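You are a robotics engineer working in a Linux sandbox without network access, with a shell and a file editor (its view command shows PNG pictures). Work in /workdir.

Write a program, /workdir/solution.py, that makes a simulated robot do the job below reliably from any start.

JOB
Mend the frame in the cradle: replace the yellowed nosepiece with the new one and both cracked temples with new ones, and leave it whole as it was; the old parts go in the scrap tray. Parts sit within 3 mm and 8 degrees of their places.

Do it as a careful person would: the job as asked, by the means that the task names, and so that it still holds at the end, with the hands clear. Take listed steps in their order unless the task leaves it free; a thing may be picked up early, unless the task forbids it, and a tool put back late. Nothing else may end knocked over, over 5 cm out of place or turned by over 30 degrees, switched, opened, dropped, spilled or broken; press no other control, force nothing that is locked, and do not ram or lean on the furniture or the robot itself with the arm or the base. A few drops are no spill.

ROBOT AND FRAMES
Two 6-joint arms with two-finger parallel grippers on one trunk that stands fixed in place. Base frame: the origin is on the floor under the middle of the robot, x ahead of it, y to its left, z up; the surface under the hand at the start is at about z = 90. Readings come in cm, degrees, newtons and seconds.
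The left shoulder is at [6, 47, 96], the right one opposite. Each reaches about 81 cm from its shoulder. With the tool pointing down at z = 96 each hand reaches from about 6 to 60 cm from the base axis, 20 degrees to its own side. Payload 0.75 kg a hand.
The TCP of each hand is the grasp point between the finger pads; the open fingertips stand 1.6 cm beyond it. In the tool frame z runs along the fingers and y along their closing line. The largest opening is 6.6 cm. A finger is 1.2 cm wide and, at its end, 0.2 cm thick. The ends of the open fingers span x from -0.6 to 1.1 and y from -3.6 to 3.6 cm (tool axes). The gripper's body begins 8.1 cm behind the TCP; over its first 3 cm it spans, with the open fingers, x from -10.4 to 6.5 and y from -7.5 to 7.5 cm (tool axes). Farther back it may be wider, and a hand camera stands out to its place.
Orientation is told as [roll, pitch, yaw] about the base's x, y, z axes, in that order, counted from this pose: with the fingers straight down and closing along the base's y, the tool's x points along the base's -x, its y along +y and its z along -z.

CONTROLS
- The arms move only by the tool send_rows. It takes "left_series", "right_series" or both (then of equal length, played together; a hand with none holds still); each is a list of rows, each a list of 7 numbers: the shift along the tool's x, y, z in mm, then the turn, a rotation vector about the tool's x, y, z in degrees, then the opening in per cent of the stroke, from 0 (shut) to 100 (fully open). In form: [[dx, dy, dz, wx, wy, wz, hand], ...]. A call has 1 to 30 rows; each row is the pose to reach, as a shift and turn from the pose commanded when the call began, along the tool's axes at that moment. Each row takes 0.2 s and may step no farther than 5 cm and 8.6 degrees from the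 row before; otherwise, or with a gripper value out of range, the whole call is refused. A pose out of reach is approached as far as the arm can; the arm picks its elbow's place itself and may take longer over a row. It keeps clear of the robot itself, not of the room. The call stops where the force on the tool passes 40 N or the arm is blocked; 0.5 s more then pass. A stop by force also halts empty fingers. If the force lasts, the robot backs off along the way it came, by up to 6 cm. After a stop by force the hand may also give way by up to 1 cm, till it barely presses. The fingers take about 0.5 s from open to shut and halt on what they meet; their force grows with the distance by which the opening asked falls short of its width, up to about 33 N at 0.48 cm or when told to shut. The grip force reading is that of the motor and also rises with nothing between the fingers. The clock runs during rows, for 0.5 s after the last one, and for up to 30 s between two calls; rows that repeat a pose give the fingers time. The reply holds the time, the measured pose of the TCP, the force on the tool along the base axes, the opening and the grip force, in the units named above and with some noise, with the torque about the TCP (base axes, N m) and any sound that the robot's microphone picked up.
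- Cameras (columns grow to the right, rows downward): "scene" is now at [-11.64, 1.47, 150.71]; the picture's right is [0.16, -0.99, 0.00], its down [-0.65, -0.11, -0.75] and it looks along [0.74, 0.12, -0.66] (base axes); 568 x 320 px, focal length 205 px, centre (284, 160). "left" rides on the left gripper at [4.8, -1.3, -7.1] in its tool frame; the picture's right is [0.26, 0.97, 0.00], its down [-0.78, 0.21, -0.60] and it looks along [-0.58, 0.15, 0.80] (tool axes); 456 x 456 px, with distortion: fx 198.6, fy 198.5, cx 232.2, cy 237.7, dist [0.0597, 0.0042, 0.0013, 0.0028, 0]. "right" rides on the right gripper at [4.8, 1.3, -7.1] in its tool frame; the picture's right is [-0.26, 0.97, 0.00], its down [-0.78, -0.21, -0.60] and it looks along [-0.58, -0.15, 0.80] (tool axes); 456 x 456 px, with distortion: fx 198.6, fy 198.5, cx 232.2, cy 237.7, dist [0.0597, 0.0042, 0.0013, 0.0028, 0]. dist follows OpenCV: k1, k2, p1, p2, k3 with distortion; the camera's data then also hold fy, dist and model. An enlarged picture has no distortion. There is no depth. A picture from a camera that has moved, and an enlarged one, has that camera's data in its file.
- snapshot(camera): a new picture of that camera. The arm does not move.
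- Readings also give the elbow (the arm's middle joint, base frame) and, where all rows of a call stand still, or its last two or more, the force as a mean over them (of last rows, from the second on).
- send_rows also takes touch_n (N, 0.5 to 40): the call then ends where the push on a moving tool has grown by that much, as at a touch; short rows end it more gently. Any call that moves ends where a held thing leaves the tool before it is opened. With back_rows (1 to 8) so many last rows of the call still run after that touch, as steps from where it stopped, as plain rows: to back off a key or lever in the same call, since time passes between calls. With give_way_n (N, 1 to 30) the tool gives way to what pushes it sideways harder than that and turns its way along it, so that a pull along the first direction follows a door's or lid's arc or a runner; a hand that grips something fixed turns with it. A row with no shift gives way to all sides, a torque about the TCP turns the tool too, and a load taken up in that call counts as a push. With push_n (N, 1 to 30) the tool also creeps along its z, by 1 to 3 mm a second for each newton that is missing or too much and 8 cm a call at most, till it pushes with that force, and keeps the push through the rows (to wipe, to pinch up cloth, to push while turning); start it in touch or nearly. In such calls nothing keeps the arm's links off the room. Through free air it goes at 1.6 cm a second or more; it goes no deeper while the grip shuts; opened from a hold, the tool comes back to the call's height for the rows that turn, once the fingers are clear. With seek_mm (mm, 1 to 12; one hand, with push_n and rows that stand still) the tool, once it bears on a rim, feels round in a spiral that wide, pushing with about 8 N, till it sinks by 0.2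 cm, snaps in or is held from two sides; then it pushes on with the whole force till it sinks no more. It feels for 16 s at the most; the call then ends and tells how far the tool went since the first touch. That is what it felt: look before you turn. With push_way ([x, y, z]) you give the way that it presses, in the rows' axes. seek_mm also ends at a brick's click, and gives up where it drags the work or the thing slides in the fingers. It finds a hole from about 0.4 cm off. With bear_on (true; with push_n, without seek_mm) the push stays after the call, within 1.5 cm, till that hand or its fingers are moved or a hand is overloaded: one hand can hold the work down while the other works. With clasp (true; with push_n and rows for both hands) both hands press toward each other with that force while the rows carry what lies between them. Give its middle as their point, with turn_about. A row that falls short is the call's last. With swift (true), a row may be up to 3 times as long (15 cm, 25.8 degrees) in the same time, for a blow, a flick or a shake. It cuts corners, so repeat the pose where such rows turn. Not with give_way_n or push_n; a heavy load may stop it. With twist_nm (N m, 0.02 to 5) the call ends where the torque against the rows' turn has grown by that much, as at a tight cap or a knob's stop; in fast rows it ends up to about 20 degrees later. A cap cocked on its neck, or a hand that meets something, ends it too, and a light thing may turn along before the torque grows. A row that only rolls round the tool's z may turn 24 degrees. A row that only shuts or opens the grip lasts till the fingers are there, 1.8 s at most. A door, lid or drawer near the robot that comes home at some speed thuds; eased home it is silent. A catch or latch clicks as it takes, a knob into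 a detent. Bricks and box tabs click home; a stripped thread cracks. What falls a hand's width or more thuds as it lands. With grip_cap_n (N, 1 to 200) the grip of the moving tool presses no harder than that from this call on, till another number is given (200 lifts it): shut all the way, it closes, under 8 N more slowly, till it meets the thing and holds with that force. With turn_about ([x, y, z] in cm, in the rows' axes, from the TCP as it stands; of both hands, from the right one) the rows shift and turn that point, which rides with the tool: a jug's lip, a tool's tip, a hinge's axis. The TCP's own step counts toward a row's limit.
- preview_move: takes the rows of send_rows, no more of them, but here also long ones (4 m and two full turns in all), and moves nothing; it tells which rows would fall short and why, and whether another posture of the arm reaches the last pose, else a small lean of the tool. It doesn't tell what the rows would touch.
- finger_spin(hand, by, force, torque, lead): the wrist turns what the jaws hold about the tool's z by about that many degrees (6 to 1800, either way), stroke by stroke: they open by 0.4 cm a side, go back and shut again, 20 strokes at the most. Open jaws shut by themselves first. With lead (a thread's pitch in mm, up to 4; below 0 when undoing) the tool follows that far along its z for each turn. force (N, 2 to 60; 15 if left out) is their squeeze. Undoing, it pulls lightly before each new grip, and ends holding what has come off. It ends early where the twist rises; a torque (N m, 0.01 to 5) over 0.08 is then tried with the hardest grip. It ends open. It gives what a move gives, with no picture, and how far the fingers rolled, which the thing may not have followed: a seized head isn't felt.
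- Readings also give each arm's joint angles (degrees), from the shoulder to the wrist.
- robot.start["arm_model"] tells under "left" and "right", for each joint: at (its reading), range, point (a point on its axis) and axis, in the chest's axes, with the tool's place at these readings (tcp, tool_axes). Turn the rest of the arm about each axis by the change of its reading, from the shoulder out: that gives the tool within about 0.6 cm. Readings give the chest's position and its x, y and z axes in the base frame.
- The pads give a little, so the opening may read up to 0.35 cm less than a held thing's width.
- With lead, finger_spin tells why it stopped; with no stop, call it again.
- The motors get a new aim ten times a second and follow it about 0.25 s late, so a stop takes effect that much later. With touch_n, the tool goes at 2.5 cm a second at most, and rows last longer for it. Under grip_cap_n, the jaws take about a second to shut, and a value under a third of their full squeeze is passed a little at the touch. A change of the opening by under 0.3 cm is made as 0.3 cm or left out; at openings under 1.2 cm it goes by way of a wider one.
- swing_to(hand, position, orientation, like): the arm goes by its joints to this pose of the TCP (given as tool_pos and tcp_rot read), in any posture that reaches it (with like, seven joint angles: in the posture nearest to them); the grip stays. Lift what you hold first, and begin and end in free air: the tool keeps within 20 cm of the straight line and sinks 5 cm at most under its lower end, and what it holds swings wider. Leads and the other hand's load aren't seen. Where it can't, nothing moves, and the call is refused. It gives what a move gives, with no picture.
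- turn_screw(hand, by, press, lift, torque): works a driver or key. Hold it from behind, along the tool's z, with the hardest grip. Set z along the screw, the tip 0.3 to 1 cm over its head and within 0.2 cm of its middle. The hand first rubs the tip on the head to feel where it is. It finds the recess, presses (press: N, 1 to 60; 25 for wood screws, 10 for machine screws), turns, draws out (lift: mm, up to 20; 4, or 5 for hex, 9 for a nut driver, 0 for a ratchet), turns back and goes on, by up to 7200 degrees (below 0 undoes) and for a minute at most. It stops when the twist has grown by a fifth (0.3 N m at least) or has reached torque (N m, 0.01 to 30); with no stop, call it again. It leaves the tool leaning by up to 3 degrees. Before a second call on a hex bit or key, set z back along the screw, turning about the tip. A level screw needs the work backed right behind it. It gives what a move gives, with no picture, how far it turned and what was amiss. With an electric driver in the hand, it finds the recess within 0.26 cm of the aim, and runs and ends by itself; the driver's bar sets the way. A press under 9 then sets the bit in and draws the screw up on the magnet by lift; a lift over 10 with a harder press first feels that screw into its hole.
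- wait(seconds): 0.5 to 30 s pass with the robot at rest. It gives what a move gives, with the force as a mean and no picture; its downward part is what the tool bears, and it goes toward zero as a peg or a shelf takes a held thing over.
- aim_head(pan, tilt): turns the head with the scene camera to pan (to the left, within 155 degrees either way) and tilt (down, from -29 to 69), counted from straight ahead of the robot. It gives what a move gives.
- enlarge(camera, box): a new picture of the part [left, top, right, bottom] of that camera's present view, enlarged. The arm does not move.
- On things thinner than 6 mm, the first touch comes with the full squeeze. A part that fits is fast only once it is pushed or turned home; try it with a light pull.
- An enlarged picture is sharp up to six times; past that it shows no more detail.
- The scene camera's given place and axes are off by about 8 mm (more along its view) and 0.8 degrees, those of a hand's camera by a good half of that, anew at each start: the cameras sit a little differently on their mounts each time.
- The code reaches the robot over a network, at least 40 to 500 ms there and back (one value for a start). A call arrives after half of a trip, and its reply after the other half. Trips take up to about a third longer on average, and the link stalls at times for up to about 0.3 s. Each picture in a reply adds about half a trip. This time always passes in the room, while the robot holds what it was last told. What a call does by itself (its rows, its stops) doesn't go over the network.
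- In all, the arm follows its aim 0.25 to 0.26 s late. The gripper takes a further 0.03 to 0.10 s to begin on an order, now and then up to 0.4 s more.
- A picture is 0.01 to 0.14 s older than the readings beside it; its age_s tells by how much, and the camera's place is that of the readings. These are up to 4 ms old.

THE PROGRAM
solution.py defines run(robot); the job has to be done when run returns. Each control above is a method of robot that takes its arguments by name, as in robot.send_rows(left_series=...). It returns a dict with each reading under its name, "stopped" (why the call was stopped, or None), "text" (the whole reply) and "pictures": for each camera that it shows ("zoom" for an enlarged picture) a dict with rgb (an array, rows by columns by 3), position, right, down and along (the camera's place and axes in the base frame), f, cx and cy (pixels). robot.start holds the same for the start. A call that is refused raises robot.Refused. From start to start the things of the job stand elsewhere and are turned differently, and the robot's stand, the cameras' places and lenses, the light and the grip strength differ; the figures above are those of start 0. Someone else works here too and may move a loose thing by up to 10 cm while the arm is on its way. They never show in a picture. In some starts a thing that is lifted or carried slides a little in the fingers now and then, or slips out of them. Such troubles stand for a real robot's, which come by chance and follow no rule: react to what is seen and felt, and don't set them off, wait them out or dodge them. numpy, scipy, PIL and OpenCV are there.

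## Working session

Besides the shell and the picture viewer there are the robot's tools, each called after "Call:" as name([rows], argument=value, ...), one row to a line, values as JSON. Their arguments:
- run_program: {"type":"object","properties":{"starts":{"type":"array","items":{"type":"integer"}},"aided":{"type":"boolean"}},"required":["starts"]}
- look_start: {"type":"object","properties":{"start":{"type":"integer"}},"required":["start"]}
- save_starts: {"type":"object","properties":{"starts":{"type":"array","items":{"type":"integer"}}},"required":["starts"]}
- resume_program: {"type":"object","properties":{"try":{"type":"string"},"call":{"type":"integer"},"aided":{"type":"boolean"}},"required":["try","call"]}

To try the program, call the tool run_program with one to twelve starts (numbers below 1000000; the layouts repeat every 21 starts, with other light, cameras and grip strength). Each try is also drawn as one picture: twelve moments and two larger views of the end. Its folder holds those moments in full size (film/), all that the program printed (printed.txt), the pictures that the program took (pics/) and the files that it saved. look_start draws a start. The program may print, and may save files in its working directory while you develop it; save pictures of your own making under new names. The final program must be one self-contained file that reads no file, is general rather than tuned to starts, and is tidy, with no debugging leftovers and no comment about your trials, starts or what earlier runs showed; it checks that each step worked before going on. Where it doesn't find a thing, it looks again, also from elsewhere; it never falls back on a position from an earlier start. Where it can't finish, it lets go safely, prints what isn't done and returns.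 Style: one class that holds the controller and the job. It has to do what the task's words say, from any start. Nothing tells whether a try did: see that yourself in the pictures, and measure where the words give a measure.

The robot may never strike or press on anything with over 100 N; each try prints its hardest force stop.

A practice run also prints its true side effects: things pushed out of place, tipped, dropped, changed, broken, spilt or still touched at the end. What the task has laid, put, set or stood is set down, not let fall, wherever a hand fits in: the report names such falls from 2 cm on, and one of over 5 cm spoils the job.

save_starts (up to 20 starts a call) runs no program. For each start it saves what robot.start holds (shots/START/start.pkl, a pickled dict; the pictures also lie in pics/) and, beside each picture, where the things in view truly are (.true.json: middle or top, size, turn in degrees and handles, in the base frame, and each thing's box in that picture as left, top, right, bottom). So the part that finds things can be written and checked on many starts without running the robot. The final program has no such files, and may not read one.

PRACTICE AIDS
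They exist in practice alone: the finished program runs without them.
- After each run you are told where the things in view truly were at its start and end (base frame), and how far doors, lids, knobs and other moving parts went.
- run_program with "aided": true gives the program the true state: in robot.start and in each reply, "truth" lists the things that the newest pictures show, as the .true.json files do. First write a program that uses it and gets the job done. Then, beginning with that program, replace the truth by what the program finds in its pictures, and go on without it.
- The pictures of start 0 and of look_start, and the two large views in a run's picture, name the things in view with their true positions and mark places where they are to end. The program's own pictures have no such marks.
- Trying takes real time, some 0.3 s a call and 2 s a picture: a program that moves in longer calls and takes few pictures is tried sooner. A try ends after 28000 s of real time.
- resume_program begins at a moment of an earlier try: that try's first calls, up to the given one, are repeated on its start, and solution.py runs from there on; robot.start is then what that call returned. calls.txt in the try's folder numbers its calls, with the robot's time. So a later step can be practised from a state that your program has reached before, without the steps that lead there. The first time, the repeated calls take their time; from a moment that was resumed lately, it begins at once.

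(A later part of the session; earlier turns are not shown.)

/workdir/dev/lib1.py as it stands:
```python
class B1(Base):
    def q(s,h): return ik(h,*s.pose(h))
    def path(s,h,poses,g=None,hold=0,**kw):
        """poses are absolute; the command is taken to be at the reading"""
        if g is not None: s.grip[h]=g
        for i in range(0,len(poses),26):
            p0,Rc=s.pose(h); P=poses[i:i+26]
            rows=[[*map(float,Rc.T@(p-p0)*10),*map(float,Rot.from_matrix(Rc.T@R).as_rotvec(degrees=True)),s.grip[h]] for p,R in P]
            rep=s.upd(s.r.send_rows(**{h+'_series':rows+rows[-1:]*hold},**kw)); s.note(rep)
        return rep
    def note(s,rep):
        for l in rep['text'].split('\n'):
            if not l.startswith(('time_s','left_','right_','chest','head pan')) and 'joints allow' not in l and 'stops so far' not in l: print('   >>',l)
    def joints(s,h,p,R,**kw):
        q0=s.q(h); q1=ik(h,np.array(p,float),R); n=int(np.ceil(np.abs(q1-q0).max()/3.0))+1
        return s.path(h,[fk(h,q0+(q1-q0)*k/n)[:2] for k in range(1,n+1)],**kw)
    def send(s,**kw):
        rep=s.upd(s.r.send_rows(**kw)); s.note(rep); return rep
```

```bash
cd /workdir; ls; ls dev runs; wc -l dev/*.py; cat dev/mk.sh
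```

```text
dev
pics
runs
shots
solution.py
start0
dev:
L.py
a.txt
b.txt
ba.py
g1.py
kin.py
lib0.py
lib1.py
lib2.py
m.png
mk.sh
models.py
mont.py
plan1.py
plan2.py
plan3.py
shots
summ.py
t1.py
util.py
vis.py

runs:
002_start0
003_start0
004_start0
005_start0
006_start0
008_start2
009_start2
010_start2
  123 dev/L.py
   30 dev/ba.py
   23 dev/g1.py
   46 dev/kin.py
   59 dev/lib0.py
   18 dev/lib1.py
   32 dev/lib2.py
   22 dev/models.py
   15 dev/mont.py
   48 dev/plan1.py
   55 dev/plan2.py
   33 dev/plan3.py
   22 dev/summ.py
   18 dev/t1.py
   16 dev/util.py
  120 dev/vis.py
  680 total
cat dev/lib0.py dev/kin.py dev/lib1.py dev/vis.py dev/models.py dev/lib2.py | grep -v '^from kin\|^from vis' > solution.py; cat >> solution.py
```

```bash
cd /workdir; cat dev/lib0.py dev/kin.py dev/lib1.py
```

```text
import numpy as np, json, pickle
from scipy.spatial.transform import Rotation as Rot
from PIL import Image
R0=np.diag([-1.,1,-1])
def rpy2R(r): return Rot.from_euler('xyz',r,degrees=True).as_matrix()@R0
def R2rpy(R): return Rot.from_matrix(R@R0).as_euler('xyz',degrees=True)
def ori(yaw,tilt=0,spin=0):
    # fingers lean forward by tilt, heading yaw
    return Rot.from_euler('z',yaw,degrees=True).as_matrix()@Rot.from_euler('y',-tilt,degrees=True).as_matrix()@R0@Rot.from_euler('z',spin,degrees=True).as_matrix()
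class Base:
    def __init__(s,robot):
        s.r=robot; s.last=dict(robot.start)
        s.grip={h:(100 if s.last[h+'_finger_gap']>6 else (0 if s.last[h+'_grasp_force']>5 else s.last[h+'_finger_gap']/6.6*100)) for h in ('left','right')}
        s.n=0; s.log=[]
    def pose(s,h):
        return np.array(s.last[h+'_tool_pos'],float),rpy2R(s.last[h+'_tcp_rot'])
    def upd(s,rep):
        s.last={**s.last,**rep}; return rep
    def rel(s,h,d,w=(0,0,0),g=None,step=3.0,astep=7,hold=0,**kw):
        p0,Rc=s.pose(h)
        if g is not None: s.grip[h]=g
        d=Rc.T@np.array(d,float); w=Rc.T@np.array(w,float)
        n=int(max(1,np.ceil(np.linalg.norm(d)/step),np.ceil(np.linalg.norm(w)/astep)))
        rows=[[*(d*10*k/n),*(w*k/n),s.grip[h]] for k in list(range(1,n+1))+[n]*hold]
        rows=[[float(x) for x in r] for r in rows]
        rep=s.upd(s.r.send_rows(**{h+'_series':rows},**kw))
        for l in rep['text'].split('\n'):
            if not l.startswith(('time_s','left_','right_','chest','head pan')) and 'joints allow' not in l and 'stops so far' not in l: print('   >>',l)
        return rep
    def move(s,h,p,R=None,n=1,**kw):
        for i in range(n):
            p0,Rc=s.pose(h)
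            if R is None: R=Rc
            rep=s.rel(h,np.array(p)-p0,Rot.from_matrix(R@Rc.T).as_rotvec(degrees=True),**kw)
        return rep
    def show(s,h,tag=''):
        L=s.last
        print(tag,h,'t',L['time_s'],'pos',L[h+'_tool_pos'],L[h+'_tcp_rot'],'F',L[h+'_ft_force'],'gap',L[h+'_finger_gap'],L[h+'_grasp_force'],'stop',L['stopped'])
    def truth(s,*names):
        for t in s.last.get('truth',[]):
            if any(n in t['name'] for n in names) and 'centre' in t: print('      T',t['name'],t['centre'],t.get('yaw'),t.get('tilt'))
    def proj(s,cam,P):
        d=np.array(P,float)-cam['position']; z=d@cam['along']
        x=d@cam['right']/z; y=d@cam['down']/z
        if 'dist' in cam:
            k=cam['dist']; r2=x*x+y*y; f=1+k[0]*r2+k[1]*r2*r2
            x,y=x*f+2*k[2]*x*y+k[3]*(r2+2*x*x),y*f+k[2]*(r2+2*y*y)+2*k[3]*x*y
        return np.array([cam['cx']+cam['f']*x,cam['cy']+cam.get('fy',cam['f'])*y])
    def cam(s,h):
        if h=='scene': return s.r.start['pictures']['scene']
        p,R=s.pose(h); sg=1 if h=='left' else -1
        return dict(position=p+R@np.array([4.8,-1.3*sg,-7.1]),right=R@np.array([.256*sg,.967,0]),down=R@np.array([-.775,.206*sg,-.598]),along=R@np.array([-.578,.153*sg,.801]),f=198.6,cx=230,cy=232)
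    def zoom(s,h,P,w):
        u=s.proj(s.cam(h),P); W,H=(568,320) if h=='scene' else (456,456)
        wy=w*H/W
        u=[np.clip(u[0],w,W-w),np.clip(u[1],wy,H-wy)]
        rep=s.upd(s.r.enlarge(camera=h,box=[int(u[0]-w),int(u[1]-wy),int(u[0]+w),int(u[1]+wy)]))
        return rep['pictures']['zoom']
    def snap(s,h): return s.upd(s.r.snapshot(camera=h))['pictures'][h]
import numpy as np
from scipy.spatial.transform import Rotation as Rot
R0=np.diag([-1.,1,-1])
UP=np.array([0,0,1.])
def rx(a): c,s=np.cos(np.radians(a)),np.sin(np.radians(a)); return np.array([[1,0,0],[0,c,-s],[0,s,c]])
def ry(a): c,s=np.cos(np.radians(a)),np.sin(np.radians(a)); return np.array([[c,0,s],[0,1,0],[-s,0,c]])
def rz(a): c,s=np.cos(np.radians(a)),np.sin(np.radians(a)); return np.array([[c,-s,0],[s,c,0],[0,0,1]])
def ori(yaw,tilt=0,spin=0): return rz(yaw)@ry(-tilt)@R0@rz(spin)
SH={'left':np.array([6,47,96.]),'right':np.array([6,-47,96.])}
L1,L2,L3,CR=30.594,30.0,19.98,11.31
LO=np.array([-175,-104,2,-175,-105,-175.]);HI=np.array([175,70,178,175,126,175.])
def ik(h,p,R):
    w=p-L3*R[:,2]-SH[h]; r=np.hypot(w[0],w[1])
    c=(w@w-L1*L1-L2*L2)/(2*L1*L2)
    if abs(c)>1: return None
    b=np.arccos(c); a=np.degrees(np.arctan2(r,w[2])-np.arctan2(L2*np.sin(b),L1+L2*np.cos(b))); b=np.degrees(b)
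    q1=np.degrees(np.arctan2(w[1],w[0]))
    M=(rz(q1)@ry(a+b)).T@R
    return np.array([q1,a-CR,b+CR,*np.degrees([np.arctan2(M[1,2],M[0,2]),np.arccos(np.clip(M[2,2],-1,1)),np.arctan2(M[2,1],-M[2,0])])])
def fk(h,q):
    A=rz(q[0]); e=SH[h]+L1*(A@ry(q[1]+CR))[:,2]; F=A@ry(q[1]+q[2]); w=e+L2*F[:,2]
    R=F@rz(q[3])@ry(q[4])@rz(q[5]); return w+L3*R[:,2],R,e,w
def boxes(h,gap):
    sg=-1 if h=='left' else 1
    B=[(-2.6,3.3,-7.6,7.6,-10.4,-7.5),(-3.7,1.5,-2.1,2.1,-14,-10),(-10.7,-3.5,-2.3,2.3,-14.4,-9.8),(3.3,6.6,sg*1.4-1.3,sg*1.4+1.3,-9.5,-6.9),(-2.8,2.8,-3,3,-22.5,-14)]
    zs=[1.6,0.8,0,-1,-2,-3.2,-4.5,-7.5]
    for a,b in zip(zs[:-1],zs[1:]):
        m=1.6-(a+b)/2; wx=min(2.8,.55+.34*m); t=min(2.5,.2+.37*m); x0=max(0,.25-.04*m)
        for s in (1,-1):
            y=sorted([s*gap/2,s*(gap/2+t)])
            B.append((x0-wx,x0+wx,y[0],y[1],b,a))
    B=np.array(B); return (B[:,0::2]+B[:,1::2])/2,(B[:,1::2]-B[:,0::2])/2
def surf(h,gap,step=1.3):
    c,e=boxes(h,gap); P=[]
    for ci,ei in zip(c,e):
        n=np.ceil(2*ei/step).astype(int)+1
        g=np.stack(np.meshgrid(*[np.linspace(-1,1,k) for k in n],indexing='ij'),-1).reshape(-1,3)
        g=g[(np.abs(g)>.999).sum(1)>=2]
        P.append(ci+g*ei)
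    return np.concatenate(P)
def dist(bx,p,R,P):
    c,e=bx; d=np.abs(((P-p)@R)[:,None,:]-c)-e
    return (np.linalg.norm(np.maximum(d,0),axis=2)+np.minimum(d.max(2),0)).min()
def temple_pts(foot,yaw):
    P=[(0,0,z) for z in np.arange(0,10,.7)]+[(-2.5*t,0,10+3.8*t) for t in np.linspace(0,1,7)]
    return np.array(P)@rz(yaw).T+foot
class B1(Base):
    def q(s,h): return ik(h,*s.pose(h))
    def path(s,h,poses,g=None,hold=0,**kw):
        """poses are absolute; the command is taken to be at the reading"""
        if g is not None: s.grip[h]=g
        for i in range(0,len(poses),26):
            p0,Rc=s.pose(h); P=poses[i:i+26]
            rows=[[*map(float,Rc.T@(p-p0)*10),*map(float,Rot.from_matrix(Rc.T@R).as_rotvec(degrees=True)),s.grip[h]] for p,R in P]
            rep=s.upd(s.r.send_rows(**{h+'_series':rows+rows[-1:]*hold},**kw)); s.note(rep)
        return rep
    def note(s,rep):
        for l in rep['text'].split('\n'):
            if not l.startswith(('time_s','left_','right_','chest','head pan')) and 'joints allow' not in l and 'stops so far' not in l: print('   >>',l)
    def joints(s,h,p,R,**kw):
        q0=s.q(h); q1=ik(h,np.array(p,float),R); n=int(np.ceil(np.abs(q1-q0).max()/3.0))+1
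        return s.path(h,[fk(h,q0+(q1-q0)*k/n)[:2] for k in range(1,n+1)],**kw)
    def send(s,**kw):
        rep=s.upd(s.r.send_rows(**kw)); s.note(rep); return rep
```

```bash
cd /workdir; cat dev/vis.py dev/models.py dev/lib2.py dev/ba.py dev/util.py
```

```text
import numpy as np, cv2
from scipy.spatial.transform import Rotation as Rot
from kin import rx,ry,rz
def pose(R=np.eye(3),p=(0,0,0)):
    T=np.eye(4); T[:3,:3]=R; T[:3,3]=p; return T
def inv(T): return pose(T[:3,:3].T,-T[:3,:3].T@T[:3,3])
def put(T,P): return np.asarray(P,float)@T[:3,:3].T+T[:3,3]
def turn(w): return Rot.from_rotvec(w,degrees=True).as_matrix()
def angle(R): return Rot.from_matrix(R).as_rotvec(degrees=True)
CORN=np.array([(x,y,z) for x in(-1,1) for y in(-1,1) for z in(-1,1)],float)
OCT=np.array([(1,0,0),(0,1,0),(0,0,1),(1,1,0),(1,0,1),(0,1,1),(1,1,1)],float); OCT/=np.linalg.norm(OCT,axis=1)[:,None]
def block(c,size,r=0,R=np.eye(3)):
    P=CORN*(np.array(size)/2-r)
    if r: P=(P[:,None]+CORN[:,None]*OCT*r*1.04).reshape(-1,3)
    return P@R.T+c
def span(x0,x1,y0,y1,z0,z1,r=0): return block([(x0+x1)/2,(y0+y1)/2,(z0+z1)/2],[x1-x0,y1-y0,z1-z0],r)
class View:
    def __init__(s,pic,fix=np.eye(4)):
        s.rgb=pic['rgb']; s.f=pic['f']; s.c=np.array([pic['cx'],pic['cy']],float)
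        s.read=pose(np.stack([pic['right'],pic['down'],pic['along']],1),pic['position'])
        s.read[:3,:3]=Rot.from_matrix(s.read[:3,:3]).as_matrix()
        s.T=fix@s.read; s.h,s.w=s.rgb.shape[:2]
        s.img=cv2.GaussianBlur(s.rgb.astype('f4'),(0,0),.8); s.masks={}
    def local(s,P): return (P-s.T[:3,3])@s.T[:3,:3]
    def pix(s,P):
        Q=s.local(P); return Q[...,:2]/np.maximum(Q[...,2:],.3)*s.f+s.c
    def ray(s,uv):
        uv=np.asarray(uv,float); d=np.concatenate([(uv-s.c)/s.f,np.ones(uv.shape[:-1]+(1,))],-1)@s.T[:3,:3].T
        return d/np.linalg.norm(d,axis=-1,keepdims=True)
    def ground(s,uv,z):
        d=s.ray(uv); return s.T[:3,3]+d*((z-s.T[2,3])/d[...,2:])
    def mask(s,colour):
        if colour not in s.masks:
            r,g,b=np.moveaxis(s.img,2,0)
            if colour=='blue': m=((b-np.maximum(r,g))/(b+12)-.28)/.14
            elif colour=='green': m=((g-np.maximum(r,b))/(g+12)-.10)/.08
            elif colour=='red': m=((r-np.maximum(g,b))/(r+12)-.3)/.15
            elif colour=='yellow': m=((np.minimum(r,1.3*g)-b)/(r+12)-.45)/.15
            s.masks[colour]=np.clip(m,0,1).astype('f4')
        return s.masks[colour]
    def cover(s,pieces,scale=1):
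        m=np.zeros((round(s.h*scale),round(s.w*scale)),'u1')
        for P in pieces:
            if s.local(P)[:,2].min()>.5:
                uv=(s.pix(P)+.5)*scale-.5
                cv2.fillConvexPoly(m,np.round(cv2.convexHull(uv.astype('f4'))*16).astype('i4'),1,shift=4)
        return m
    def at(s,img,uv):
        uv=np.asarray(uv,'f4'); return cv2.remap(img,uv[...,0].reshape(len(uv),-1),uv[...,1].reshape(len(uv),-1),cv2.INTER_LINEAR,borderMode=cv2.BORDER_REPLICATE)
    def outline(s,pieces,hide=(),step=4):
        """samples of the silhouette: piece, vertex a, vertex b, share; point, pixel, normal"""
        out=[]
        for k,P in enumerate(pieces):
            z=s.local(P)[:,2]
            if z.min()<.5: continue
            uv=s.pix(P)
            if (uv.max(0)<0).any() or (uv.min(0)>(s.w,s.h)).any(): continue
            a=cv2.convexHull(uv.astype('f4'),returnPoints=False)[:,0]; b=np.roll(a,-1)
            e=uv[b]-uv[a]; L=np.linalg.norm(e,axis=1)+1e-9; cum=np.r_[0,np.cumsum(L)]
            d=np.arange(step/2,cum[-1],step); i=np.searchsorted(cum,d)-1; t=(d-cum[i])/L[i]
            t3=t*z[a[i]]/(t*z[a[i]]+(1-t)*z[b[i]])
            out.append(np.c_[np.full(len(i),k),a[i],b[i],t3,P[a[i]]+t3[:,None]*(P[b[i]]-P[a[i]]),uv[a[i]]+t[:,None]*e[i],e[i,1]/L[i],-e[i,0]/L[i]])
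        if not out: return np.zeros((0,11))
        S=np.concatenate(out); S=S[(S[:,7]>3)&(S[:,8]>3)&(S[:,7]<s.w-4)&(S[:,8]<s.h-4)]
        o=np.round(S[:,7:9]+2*S[:,9:11]).astype(int); keep=s.cover(pieces)[o[:,1],o[:,0]]==0
        if len(hide): keep&=cv2.dilate(s.cover(hide),np.ones((7,7),'u1'))[o[:,1],o[:,0]]==0
        return S[keep]
    def edges(s,uv,n,reach,colour):
        """offset of the nearest fitting edge along each normal, and its weight"""
        m=int(reach)+5; d=np.arange(-m,m+1.); pts=uv[:,None]+d[None,:,None]*n[:,None]
        C=s.at(s.img,pts); G=np.zeros(C.shape[:2]); G[:,1:-1]=np.linalg.norm(C[:,2:]-C[:,:-2],axis=2)
        inside=(pts>0).all(2)&(pts<(s.w-1,s.h-1)).all(2)
        if colour:
            M=s.at(s.mask(colour),pts); E=np.zeros_like(G); E[:,3:-3]=np.clip(M[:,:-6]-M[:,6:],0,1); E*=G/(G+25)
        else: E=G/(G+25)
        E[:,:5]=0; E[:,-5:]=0; E*=inside
        i=np.argmax(E*np.exp(-.5*(d/max(reach*.8,1.5))**2),1); r=np.arange(len(i)); w=E[r,i]; i=np.clip(i,5,len(d)-6)
        j=i[:,None]+np.arange(-2,3); i=j[r,np.argmax(G[r[:,None],j],1)]
        j=i[:,None]+np.arange(-2,3); g=np.maximum(G[r[:,None],j]-.5*G[r,i][:,None],0)+1e-6
        off=(g*d[j]).sum(1)/g.sum(1)
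        return off,np.where(w>.15,w,0),C[r,np.minimum(i+3,len(d)-1)]
def fit(pieces,T,views,colour,sig,reaches=(16,10,6,4,3,3),hide=(),T0=None,centre=None):
    """refine pose T; sig: prior spread (3 cm, 3 degrees) about T0 in the world's axes"""
    T0=T if T0 is None else T0; centre=np.concatenate(pieces).mean(0) if centre is None else centre
    for reach in reaches:
        W=[put(T,P) for P in pieces]; c=put(T,centre); J=[];off=[];wt=[]
        for v in views:
            S=v.outline(W,hide)
            if not len(S): continue
            o,w,out=v.edges(S[:,7:9],S[:,9:11],reach,colour); Q=v.local(S[:,4:7]); n=S[:,9:11]
            g=v.f/Q[:,2:]*np.c_[n,-(n*Q[:,:2]).sum(1)/Q[:,2]]@v.T[:3,:3].T
            J.append(np.c_[g,np.radians(np.cross(S[:,4:7]-c,g))]); off.append(o); wt.append(w)
        if not J: return T,0,0
        J,off,wt=map(np.concatenate,(J,off,wt))
        x0=np.r_[put(T0,centre)-c,angle(T0[:3,:3]@T[:3,:3].T)]; P=np.diag(1/np.array(sig,float)**2)*(6+reach**2/2); x=np.zeros(6)
        for k in (1.,.6,.4,.3,.3):
            w=wt/(1+((off-J@x)/max(.7,reach*k))**2)
            x=np.linalg.solve(J.T@(J*w[:,None])+P,J.T@(w*off)+P@x0)
        R=turn(x[3:]); T=pose(R,c+x[:3]-R@c)@T
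    good=(wt>0)&(np.abs(off-J@x)<1.5)
    return T,good.mean(),good.sum()
def coarse(pieces,T,v,colour,shift,rolls=(-6,-3,0,3,6),scales=(.9,.95,1,1.05,1.1),hide=()):
    """slide the silhouette over the colour mask; returns the corrected pose"""
    k=.35; M=cv2.resize(v.mask(colour),None,fx=k,fy=k,interpolation=cv2.INTER_AREA); pad=int(shift*k)+1
    c=put(T,np.concatenate(pieces).mean(0)); eye=v.T[:3,3]; a=(c-eye)/np.linalg.norm(c-eye); best=(-1e9,T)
    M=np.pad(M-.25,pad); u=v.pix(c)
    for roll in rolls:
        for sc in scales:
            R=turn(a*roll); U=pose(R,eye+(c-eye)*sc-R@c)@T
            m=v.cover([put(U,P) for P in pieces],k).astype('f4')
            if not m.any(): continue
            r=cv2.matchTemplate(M,m,cv2.TM_CCORR)/np.sqrt(m.sum()); _,s,_,loc=cv2.minMaxLoc(r)
            if s>best[0]: best=(s,U,(np.array(loc)-pad)/k)
    if len(best)<3: return T
    _,U,d=best; u=np.clip(u,0,(v.w,v.h)); r0,r1=v.ray(u),v.ray(u+d); R=turn(np.degrees(np.cross(r0,r1)))
    return pose(R,eye-R@eye)@U
def draw(v,W,hide=(),col=(255,0,0),im=None,k=1):
    im=cv2.resize(v.rgb,None,fx=k,fy=k,interpolation=cv2.INTER_CUBIC) if im is None else im
    for u in v.outline(W,hide,3)[:,7:9]: im[int(round((u[1]+.5)*k-.5)),int(round((u[0]+.5)*k-.5))]=col
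    return im
from vis import *
FP=dict(cy=3.32,a=1.88,b=2.36,n=3.55,r=.235,rz=.23,z=1.42,cx=0.,ex0=.35,ex1=1.6,ey0=5.7,ey1=6.8,ez0=1.2,ez1=1.7,er=.08,sx=1.0,sy=6.35,sw=1.1,st=.8,sz=2.5,bx0=.35,bx1=1.45,bz0=1.2,bz1=1.65,br=.08,nx=.9,nw=.8,nt=1.,nz=2.3)
def frame(p):
    N=32; t=np.arange(N+1)*2*np.pi/N; c,s=np.cos(t),np.sin(t); e=2/p['n']
    C=np.c_[p['a']*np.sign(c)*abs(c)**e,p['b']*np.sign(s)*abs(s)**e,0*t]
    D=np.c_[np.sign(c)*abs(c)**(2-e)/p['a'],np.sign(s)*abs(s)**(2-e)/p['b'],0*t]; D/=np.linalg.norm(D,axis=1)[:,None]
    u=np.arange(16)*np.pi/8
    ring=C[:,None]+D[:,None]*(p['r']*np.cos(u))[:,None]+np.outer(p['rz']*np.sin(u),[0,0,1])+[p['cx'],p['cy'],p['z']]
    half=[np.r_[ring[i],ring[i+1]] for i in range(N)]
    half+=[span(p['ex0'],p['ex1'],p['ey0'],p['ey1'],p['ez0'],p['ez1'],p['er']),span(p['sx']-p['sw']/2,p['sx']+p['sw']/2,p['sy']-p['st']/2,p['sy']+p['st']/2,1.6,p['sz'])]
    return half+[P*[1,-1,1] for P in half]+[span(p['bx0'],p['bx1'],-1.1,1.1,p['bz0'],p['bz1'],p['br']),span(p['nx']-p['nw']/2,p['nx']+p['nw']/2,-p['nt']/2,p['nt']/2,1.6,p['nz'])]
NP=dict(bx=.7,by=1.3,h=1.,br=.1,wl=1.7,wt=.35,wa=20.,wx=-.65,wy=.75,wr=.1,wz=0.,wh=1.,px=.35,py=.5,pl=.55)
def nose(p):
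    """origin: where the peg leaves the bar"""
    out=[block([0,0,p['h']/2],[p['bx'],p['by'],p['h']],p['br'])]
    for s in (1,-1): out.append(block([p['wx'],s*p['wy'],p['h']/2+p['wz']],[p['wl'],p['wt'],p['wh']],p['wr'],rz(-s*p['wa'])))
    return out+[span(-p['px']/2,p['px']/2,-p['py']/2,p['py']/2,-p['pl'],.1)]
TP=dict(w=.76,t=.4,l=9.5,r=.05,ea=35.,el=4.,ew=.7,pw=.5,pt=.26,pl=.6,w2=.76,t2=.4)
def temple(p):
    """origin: where the peg leaves the shank"""
    R=ry(-p['ea'])
    return [block([0,0,p['l']/2],[p['w'],p['t'],p['l']],p['r']),block(np.array([0,0,p['l']])+R[:,2]*p['el']/2,[p['ew'],p['t'],p['el']],p['r'],R),span(-p['pw']/2,p['pw']/2,-p['pt']/2,p['pt']/2,-p['pl'],.1)]
class B2(B1):
    fix={'left':np.eye(4),'right':np.eye(4),'scene':np.eye(4)}
    def T(s,h): p,R=s.pose(h); return pose(R,p)
    def true(s,h): return s.fix[h]@s.T(h)
    def see(s,h,P,margin=14):
        P=put(inv(s.fix[h]),np.reshape(P,(-1,3))); c=s.cam(h); U=np.array([s.proj(c,p) for p in P]); W,H=(568,320) if h=='scene' else (456,456)
        U=np.clip(U,0,(W,H)); m=(U.max(0)+U.min(0))/2; e=(U.max(0)-U.min(0))/2+margin
        w=float(np.clip(max(e[0],e[1]*W/H),W/12,W/2)); wy=w*H/W; m=[np.clip(m[0],w,W-w),np.clip(m[1],wy,H-wy)]
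        pic=s.upd(s.r.enlarge(camera=h,box=[int(m[0]-w),int(m[1]-wy),int(m[0]+w),int(m[1]+wy)]))['pictures']['zoom']
        return pic
    def locate(s,h,W,T,colour,hide=(),rough=True,box=None):
        pts=put(T,np.concatenate(W))[::37] if box is None else box
        pic=s.see(h,pts,28 if rough else 10); v=View(pic,s.fix[h])
        U=coarse(W,T,v,colour,v.f*.2) if rough else T
        U,q,n=fit(W,U,[v],colour,[2,2,2,6,6,6],hide=[put(U@inv(T),P) for P in hide])
        s.fix[h]=T@inv(U)@s.fix[h]; s.pic=pic
        return q,n
    def goto(s,h,T,n=1,**k):
        U=inv(s.fix[h])@T; return s.move(h,U[:3,3],U[:3,:3],n=n,**k)
    def swing(s,h,T,**k):
        U=inv(s.fix[h])@T; return s.joints(h,U[:3,3],U[:3,:3],**k)
    def jrows(s,h,dqs,**kw):
        q=s.q(h); return s.path(h,[fk(h,q+d)[:2] for d in dqs],**kw)
    def torques(s,h):
        q=s.q(h); p,R,e,w=fk(h,q); A=rz(q[0]); Fm=A@ry(q[1]+q[2])
        ax=np.array([UP,A[:,1],A[:,1],Fm[:,2],(Fm@rz(q[3]))[:,1],R[:,2]]); pt=np.array([SH[h],SH[h],e,w,w,w])
        return np.cross(ax,(p-pt)/100)@np.array(s.last[h+'_ft_force'])+ax@np.array(s.last[h+'_ft_torque'])
def campose(h,target,yaw,tilt,d,spin=0,off=(0,0)):
    R=ori(yaw,tilt,spin); sg=1 if h=='left' else -1
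    c=np.array([4.8,-1.3*sg,-7.1]); a=np.array([-.18+off[0],.08*sg+off[1],1]); a/=np.linalg.norm(a)
    return pose(R,np.array(target)-R@(c+a*d))
np.set_printoptions(precision=2,suppress=True,linewidth=160)
from util import *
from vis import *
from scipy.optimize import least_squares
def bundle(make,par,views,colour,free,hide=lambda i:(),reaches=(8,5,3,3,2.5),prior={},verbose=True):
    """views: list of lists sharing one correction; object at the origin of each view's world"""
    p0=dict(par)
    for reach in reaches:
        W=make(par); data=[]
        for gi,g in enumerate(views):
            for v in g:
                S=v.outline(W,hide(gi))
                if not len(S): continue
                o,w,_=v.edges(S[:,7:9],S[:,9:11],reach,colour); k=w>0; S=S[k]
                data.append((gi,v,S,S[:,7:9]+o[k,None]*S[:,9:11],w[k]))
        def res(x,split=False):
            q={**par,**dict(zip(free,x))}; W=make(q); st=np.r_[0,np.cumsum([len(P) for P in W])]; V=np.concatenate(W); out=[]
            X=x[len(free):].reshape(-1,6)
            for gi,v,S,tg,w in data:
                o=st[S[:,0].astype(int)]; P=V[o+S[:,1].astype(int)]*(1-S[:,3:4])+V[o+S[:,2].astype(int)]*S[:,3:4]
                P=P@turn(X[gi,3:]).T+X[gi,:3]
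                out.append(((v.pix(P)-tg)*S[:,9:11]).sum(1)*np.sqrt(w))
            if split: return out
            out.append([(q[n]-p0[n])/prior.get(n,.3) for n in free]); out.append((X/[1,1,1,5,5,5]).ravel())
            return np.concatenate(out)
        r=least_squares(res,np.r_[[par[n] for n in free],np.zeros(6*len(views))],loss='cauchy',f_scale=max(.6,reach/5),x_scale='jac',max_nfev=12)
        if verbose and reach==reaches[-1]: print('med',[round(float(np.median(np.abs(o))),2) for o in res(r.x,True)])
        par={**par,**dict(zip(free,r.x))}
        for g,x in zip(views,r.x[len(free):].reshape(-1,6)):
            for v in g: v.T=inv(pose(turn(x[3:]),x[:3]))@v.T
    return {k:round(float(v),3) for k,v in par.items()}
import json,numpy as np,cv2,pickle,sys
from PIL import Image
sys.path.insert(0,'/workdir/dev')
from mont import mont
def load(f):
    d=json.load(open(f[:-4]+'.json')); d={k:(np.array(v) if isinstance(v,list) else v) for k,v in d.items()}
    d['rgb']=np.array(Image.open(f).convert('RGB')); return d
def rect(z,x0,x1,y0,y1,h,s=60,grid=1):
    uu,vv=np.meshgrid(np.arange(int((y1-y0)*s)),np.arange(int((x1-x0)*s)))
    P=np.stack([x1-vv/s,y1-uu/s,np.full(uu.shape,h)],-1); d=P-z['position']; dz=d@z['along']
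    im=cv2.remap(z['rgb'],(z['cx']+z['f']*(d@z['right'])/dz).astype('f4'),(z['cy']+z['f']*(d@z['down'])/dz).astype('f4'),cv2.INTER_CUBIC)
    for x in np.arange(np.ceil(x0),x1,grid):
        v=int((x1-x)*s); cv2.line(im,(0,v),(im.shape[1],v),(0,255,0),1); cv2.putText(im,'%g'%x,(2,v-2),0,.4,(255,0,0))
    for y in np.arange(np.ceil(y0),y1,grid):
        u=int((y1-y)*s); cv2.line(im,(u,0),(u,im.shape[0]),(0,255,0),1); cv2.putText(im,'%g'%y,(u+2,12),0,.4,(255,0,0))
    return Image.fromarray(im)
```

View /workdir/start0/pics/000_scene.png

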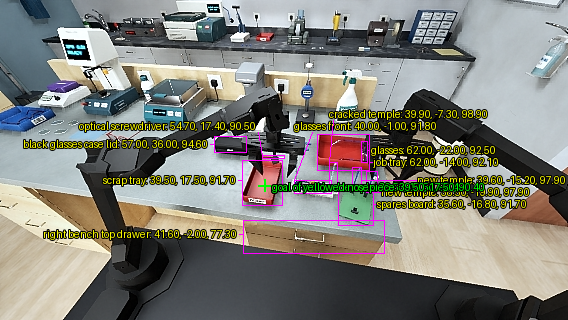

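```bash
cd /workdir; cat dev/plan2.py dev/plan3.py dev/mont.py; ls runs/*/; cat runs/005_start0/calls.txt | cut -c1-150 | head -50; cat shots/0/pics/000_scene.true.json | python3 -m json.tool | tr -d ' \n' | head -c 4000
```

```text
import sys,json,glob,itertools; sys.path.insert(0,'dev')
from kin import *
from plan1 import things
BODY={h:np.array([(-2.6,3.3,-7.6,7.6,-10.4,-7.5),(-3.7,1.5,-2.1,2.1,-14,-10),(-10.7,-3.5,-2.3,2.3,-14.4,-9.8),(3.3,6.6,sg*1.4-1.3,sg*1.4+1.3,-9.5,-6.9),(-2.8,2.8,-3,3,-22.5,-14)]) for h,sg in(('left',-1),('right',1))}
def sdf(h,gap,P):
    x,y,z=np.moveaxis(P,-1,0); m=1.6-z; ax=np.abs(x-.2); ay=np.abs(y)-gap/2
    d=np.maximum.reduce([-m,-7.5-z,(ax-.55-.34*m)*.95,ax-2.8,-ay,(ay-.2-.37*m)*.94,ay-2.5])
    for b in BODY[h]:
        e=np.abs(P-(b[::2]+b[1::2])/2)-(b[1::2]-b[::2])/2
        d=np.minimum(d,np.sqrt((np.maximum(e,0)**2).sum(-1))+np.minimum(e.max(-1),0))
    return d
def ok(h,p,R):
    q=ik(h,p,R)
    return q is not None and q[2]>CR+14 and q[1]<68 and 10<q[4]<122 and abs(q[3])<165 and abs(q[5])<168
def boxpts(c,size,yaw=0,step=1.2):
    g=np.stack(np.meshgrid(*[np.linspace(-s/2,s/2,int(s/step)+2) for s in size[:2]],[0],indexing='ij'),-1).reshape(-1,3)
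    return g@rz(yaw).T+c
SF={(h,g):surf(h,g,1.8) for h in SH for g in (0,2.5)}
def clear(h,gap,p,R,obs): return sdf(h,gap,np.einsum('nkj,nji->nki',obs[None]-p[:,None],R)).min(1)
rng=np.random.default_rng(0)
if __name__=='__main__':
  for s in map(int,sys.argv[1:]):
    T=things(s); C=np.array(T['glasses front'][0]['centre']); C[2]=90
    new=[temple_pts(np.array(t['centre'])+rz(t['yaw']+90)@[1.2,0,-6.9],t['yaw']+90) for t in T['new temple']]
    yaw=T['new temple'][0]['yaw']+90; bc=np.mean([t['centre'] for t in T['new temple']],0)-rz(yaw)@[3.6,0,0]; bc[2]=90.8
    low=np.concatenate([boxpts(bc,(14,10),yaw),boxpts(C+[0,0,1.7],(6,15.6)),boxpts(bc+rz(yaw)@[-3.5,0,1.2],(2.5,2.5),yaw)])
    old={sd:temple_pts(C+[1.1,6.35*sd,1.9],0) for sd in (1,-1)}
    for sd,other in ((1,True),(-1,False),(-1,True),(1,False)):
        obs=np.concatenate(new+([old[-sd]] if other else []))
        H=[]
        for name,tip in (('nose',[.6,0,3.4]),('rl',[0,-3.3,1.7]),('ll',[0,3.3,1.7])):
          for k in range(5000):
            a=(rng.uniform(-40,100),rng.uniform(0,66),rng.uniform(-180,180)); R=ori(*a); p=C+tip-1.6*R[:,2]
            if ok('right',p,R) and ok('right',p+[0,0,2.5],R): H.append((name,a,p,R))
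        hp=np.array([h[2] for h in H]); hR=np.array([h[3] for h in H])
        S=np.einsum('nij,kj->nki',hR,SF['right',0])+hp[:,None]
        dh=np.minimum(clear('right',0,hp,hR,np.concatenate([obs,old[sd]]))-.3,S[:,SF['right',0][:,2]<-3,2].min(1)-90)
        k=dh>.8; H=[h for h,a in zip(H,k) if a]; hp,hR,S,dh=hp[k],hR[k],S[k],dh[k]
        if len(H): dh=np.minimum(dh,np.array([sdf('right',0,(low[np.linalg.norm(low-p-1.6*R[:,2],axis=1)>3]-p)@R).min() for p,R in zip(hp,hR)])+.3)
        P=[]
        for z,yaw,tilt,spin in itertools.product((6.5,8,9.5,11),(0,15,-15,-30,-45,-60,-75,-90,-105,-135,180),(40,50,60,70,80),(0,180)):
            R=ori(yaw,tilt,spin); p=C+[1.1,6.35*sd,z]-.7*R[:,2]
            if not (ok('left',p,R) and ok('left',p+[0,0,2.5],R)): continue
            if (SF['left',2.5]@R.T+p)[:,2].min()<94.5: continue
            d=min(sdf('left',2.5,(obs-p)@R).min()-.3,sdf('left',2.5,(old[sd]-p)@R).min()+1.)
            if d>1: P.append((d,(z,yaw,tilt,spin),p,R))
        best={}
        for name in ('nose','rl','ll'):
            idx=[i for i in np.argsort(-dh) if H[i][0]==name and dh[i]>.8][:250]
            if not idx: continue
            for d,a,p,R in P:
                dd=sdf('left',2.5,(S[idx][:,::2]-p)@R).min(1); sc=np.minimum(np.minimum(dd*.7,dh[idx]),d); i=sc.argmax()
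                key=(name,'sq' if a[1]%90==0 else 'dg')
                if sc[i]>best.get(key,(0,))[0]: best[key]=(round(float(sc[i]),1),tuple(int(v) for v in H[idx[i]][1]),a)
        print(s,C[:2],'side',sd,'other' if other else 'alone',' | '.join(f'{k[0]} {k[1]} {v[0]} {v[1]} {v[2]}'.replace(', ',',') for k,v in best.items() if k[0]=='nose' or v[0]>1.5),flush=True)
from plan2 import *
from vis import turn
def grips(sd,C):
    out=[]
    for name,pt,A in (('s7',[0,0,5.1],np.eye(3)),('s9',[0,0,7.],np.eye(3)),('s10',[0,0,8.6],np.eye(3)),('ear',[-1.25,0,11.9],ry(-35))):
        for phi in range(-180,180,15):
            for tilt in (0,15,30,45,60,75,90,105):
                for spin in (0,180):
                    R=A@ori(phi,tilt,spin); out.append(((name,phi,tilt,spin),C+[1.1,6.35*sd,1.9]+pt-.7*R[:,2],R))
    return out
for s in map(int,sys.argv[1:]):
    T=things(s); C=np.array(T['glasses front'][0]['centre']); C[2]=90
    new=[temple_pts(np.array(t['centre'])+rz(t['yaw']+90)@[1.2,0,-6.9],t['yaw']+90) for t in T['new temple']]
    old={sd:temple_pts(C+[1.1,6.35*sd,1.9],0) for sd in (1,-1)}
    for sd,other,hh,ph in ((-1,False,'left','right'),(-1,True,'left','right'),(-1,False,'right','left'),(-1,True,'right','left')):
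        obs=np.concatenate(new+([old[-sd]] if other else []))
        H=[]; tip=[.6,0,3.4]
        for k in range(5000):
            a=(rng.uniform(-40,100)*(1 if hh=='right' else -1),rng.uniform(0,66),rng.uniform(-180,180)); R=ori(*a); p=C+tip-1.6*R[:,2]
            if ok(hh,p,R) and ok(hh,p+[0,0,2.5],R): H.append((a,p,R))
        hp=np.array([h[1] for h in H]); hR=np.array([h[2] for h in H])
        S=np.einsum('nij,kj->nki',hR,SF[hh,0])+hp[:,None]
        dh=np.minimum(clear(hh,0,hp,hR,np.concatenate([obs,old[sd]]))-.3,S[:,SF[hh,0][:,2]<-3,2].min(1)-90)
        idx=[i for i in rng.permutation(len(H)) if dh[i]>min(1.8,dh.max()-.5)][:120]; best={}
        for a,p,R in grips(sd,C):
            if not (ok(ph,p,R) and ok(ph,p+[0,0,2.5],R)): continue
            if (SF[ph,2.5]@R.T+p)[:,2].min()<94.5: continue
            d=min(sdf(ph,2.5,(obs-p)@R).min()-.3,sdf(ph,2.5,(old[sd]-p)@R).min()+1.5)
            if d<.8: continue
            dd=sdf(ph,2.5,(S[idx][:,::3]-p)@R).min(1); sc=np.minimum(np.minimum(dd*.7,dh[idx]),d); i=sc.argmax()
            key=(a[0][0],'sq' if a[1]%90==0 else 'dg')
            if sc[i]-.001*H[idx[i]][0][1]>best.get(key,(0,))[0]: best[key]=(round(float(sc[i]),1),tuple(int(v) for v in H[idx[i]][0]),a)
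        print(s,'other' if other else 'alone',ph[0],' | '.join(f'{k[1]} {v[0]} {v[1]} {v[2]}'.replace(', ',',').replace("'",'') for k,v in best.items()),flush=True)
import sys
from PIL import Image, ImageDraw
def mont(files,out,cols=3,scale=1.0,labels=None):
    ims=[Image.open(f).convert('RGB') if isinstance(f,str) else f for f in files]
    ims=[i.resize((int(i.width*scale),int(i.height*scale)),Image.LANCZOS) for i in ims]
    w=max(i.width for i in ims);h=max(i.height for i in ims)
    rows=(len(ims)+cols-1)//cols
    M=Image.new('RGB',(w*cols,h*rows))
    for k,i in enumerate(ims):
        M.paste(i,((k%cols)*w,(k//cols)*h))
        l=labels[k] if labels else (files[k] if isinstance(files[k],str) else '')
        ImageDraw.Draw(M).text(((k%cols)*w+3,(k//cols)*h+3),l[-40:],fill=(255,255,0))
    M.save(out)
if __name__=='__main__':
    mont(sys.argv[4:],sys.argv[1],int(sys.argv[2]),float(sys.argv[3]))
runs/002_start0/:
calls.txt
film
film.png
pics
printed.txt
solution.py

runs/003_start0/:
calls.txt
film
film.png
pics
printed.txt
solution.py

runs/004_start0/:
calls.txt
film
film.png
grip.pkl
pics
printed.txt
solution.py

runs/005_start0/:
calls.txt
film
film.png
pics
printed.txt
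solution.py

runs/006_start0/:
calls.txt
film
film.png
pics
printed.txt
solution.py
views.pkl

runs/008_start2/:
calls.txt
film
film.png
pics
printed.txt
solution.py

runs/009_start2/:
calls.txt
film
film.png
pics
printed.txt
solution.py

runs/010_start2/:
calls.txt
film
film.png
log.pkl
pics
printed.txt
solution.py
1 5.8 s send_rows
2 10.6 s send_rows
3 11.8 s send_rows
4 16.3 s send_rows
5 19.5 s send_rows
6 21.1 s send_rows
7 22.0 s send_rows
8 23.0 s send_rows
9 23.2 s enlarge
10 26.2 s send_rows
11 26.5 s enlarge
12 28.0 s send_rows
13 29.1 s send_rows
14 29.4 s snapshot
15 31.2 s send_rows
16 32.2 s send_rows
17 33.1 s send_rows
18 34.1 s send_rows
19 34.4 s enlarge
20 35.5 s send_rows
21 36.4 s send_rows
22 37.4 s send_rows
23 37.6 s enlarge
24 38.7 s send_rows
25 39.7 s send_rows
26 40.6 s send_rows
27 40.9 s enlarge
28 42.0 s send_rows
29 42.9 s send_rows
30 43.9 s send_rows
31 44.1 s enlarge
32 45.2 s send_rows
33 46.2 s send_rows
{"time_s":0.0,"things":[{"name":"glassesfront","centre":[40.0,-1.0,91.8],"size":[13.6,4.3,1.3],"yaw":-90.0,"tilt":0,"foot_top_z":[91.2,92.5],"box":[294,180,331,193]},{"name":"newnosepiece","centre":[49.3,-25.4,90.6],"size":[2.4,2.1,1.6],"yaw":81.0,"tilt":20,"foot_top_z":[89.4,91.7]},{"name":"newtemple","centre":[39.6,-15.2,97.9],"size":[0.4,3.0,13.9],"yaw":-103.0,"tilt":0,"foot_top_z":[91.0,104.9],"box":[352,167,361,188]},{"name":"newtemple","centre":[38.5,-19.9,97.9],"size":[0.4,3.0,13.9],"yaw":-103.0,"tilt":0,"foot_top_z":[91.0,104.9],"box":[366,171,377,192]},{"name":"crackedtemple","centre":[39.9,5.4,98.9],"size":[0.4,3.0,13.9],"yaw":-90.0,"tilt":0,"foot_top_z":[91.9,105.8]},{"name":"crackedtemple","centre":[39.9,-7.3,98.9],"size":[0.4,3.0,13.9],"yaw":-90.0,"tilt":0,"foot_top_z":[91.9,105.8],"box":[329,162,337,186]},{"name":"scraptray","top":[39.5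,17.5,90.4],"size":[10.4,18.4],"yaw":-90.0},{"name":"sparesboard","centre":[35.6,-16.8,91.7],"size":[10.0,14.0,3.4],"yaw":-103.0,"tilt":0,"foot_top_z":[90.0,93.4],"box":[338,185,373,225]},{"name":"scraptray","centre":[39.5,17.5,91.7],"size":[11.0,19.0,3.5],"yaw":-90.0,"tilt":0,"foot_top_z":[90.0,93.5],"box":[242,160,282,205]},{"name":"blueroundglasseslefttemple","centre":[55.4,-14.5,92.9],"handles":[[55.3,-15.0,93.4]],"moves":"turns","axis":[0.0,0.0,-1.0],"pivot":[55.4,-21.6,92.5],"now":0.0,"shut_open":[85.0,0.0]},{"name":"opticalscrewdriver","centre":[54.7,17.4,90.5],"size":[10.8,1.2,1.4],"yaw":-84.0,"tilt":30,"foot_top_z":[89.6,91.5],"box":[262,155,284,158]},{"name":"glasses","centre":[62.0,-22.0,92.5],"size":[11.9,0.6,4.1],"yaw":0.0,"tilt":0,"foot_top_z":[90.4,94.5],"box":[361,141,367,162]},{"name":"jobtray","centre":[62.0,-14.0,92.1],"size":[17.0,24.0,4.2],"yaw":0.0,"tilt":0,"foot_top_z":[90.0,94.2],"box":[317,134,369,170]},{"name":"rightbenchtopdrawer","centre":[41.6,-2.0,77.3],"handles":[[25.2,-2.0,79.1]],"moves":"slides","axis":[-1.0,0.0,0.0],"now":-0.0,"shut_open":[0.0,29.0],"box":[243,220,384,253]},{"name":"blackglassescaselid","centre":[57.0,36.0,94.6],"handles":[[53.3,36.0,93.1]],"moves":"turns","axis":[0.0,1.0,0.0],"pivot":[60.4,36.0,92.8],"now":-0.0,"shut_open":[0.0,105.0],"box":[214,136,246,152]},{"name":"blueroundglassesrighttemple","centre":[68.6,-14.5,92.9],"handles":[[68.7,-15.0,93.4]],"moves":"turns","axis":[0.0,0.0,1.0],"pivot":[68.6,-21.6,92.5],"now":0.0,"shut_open":[85.0,0.0]}]}
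```

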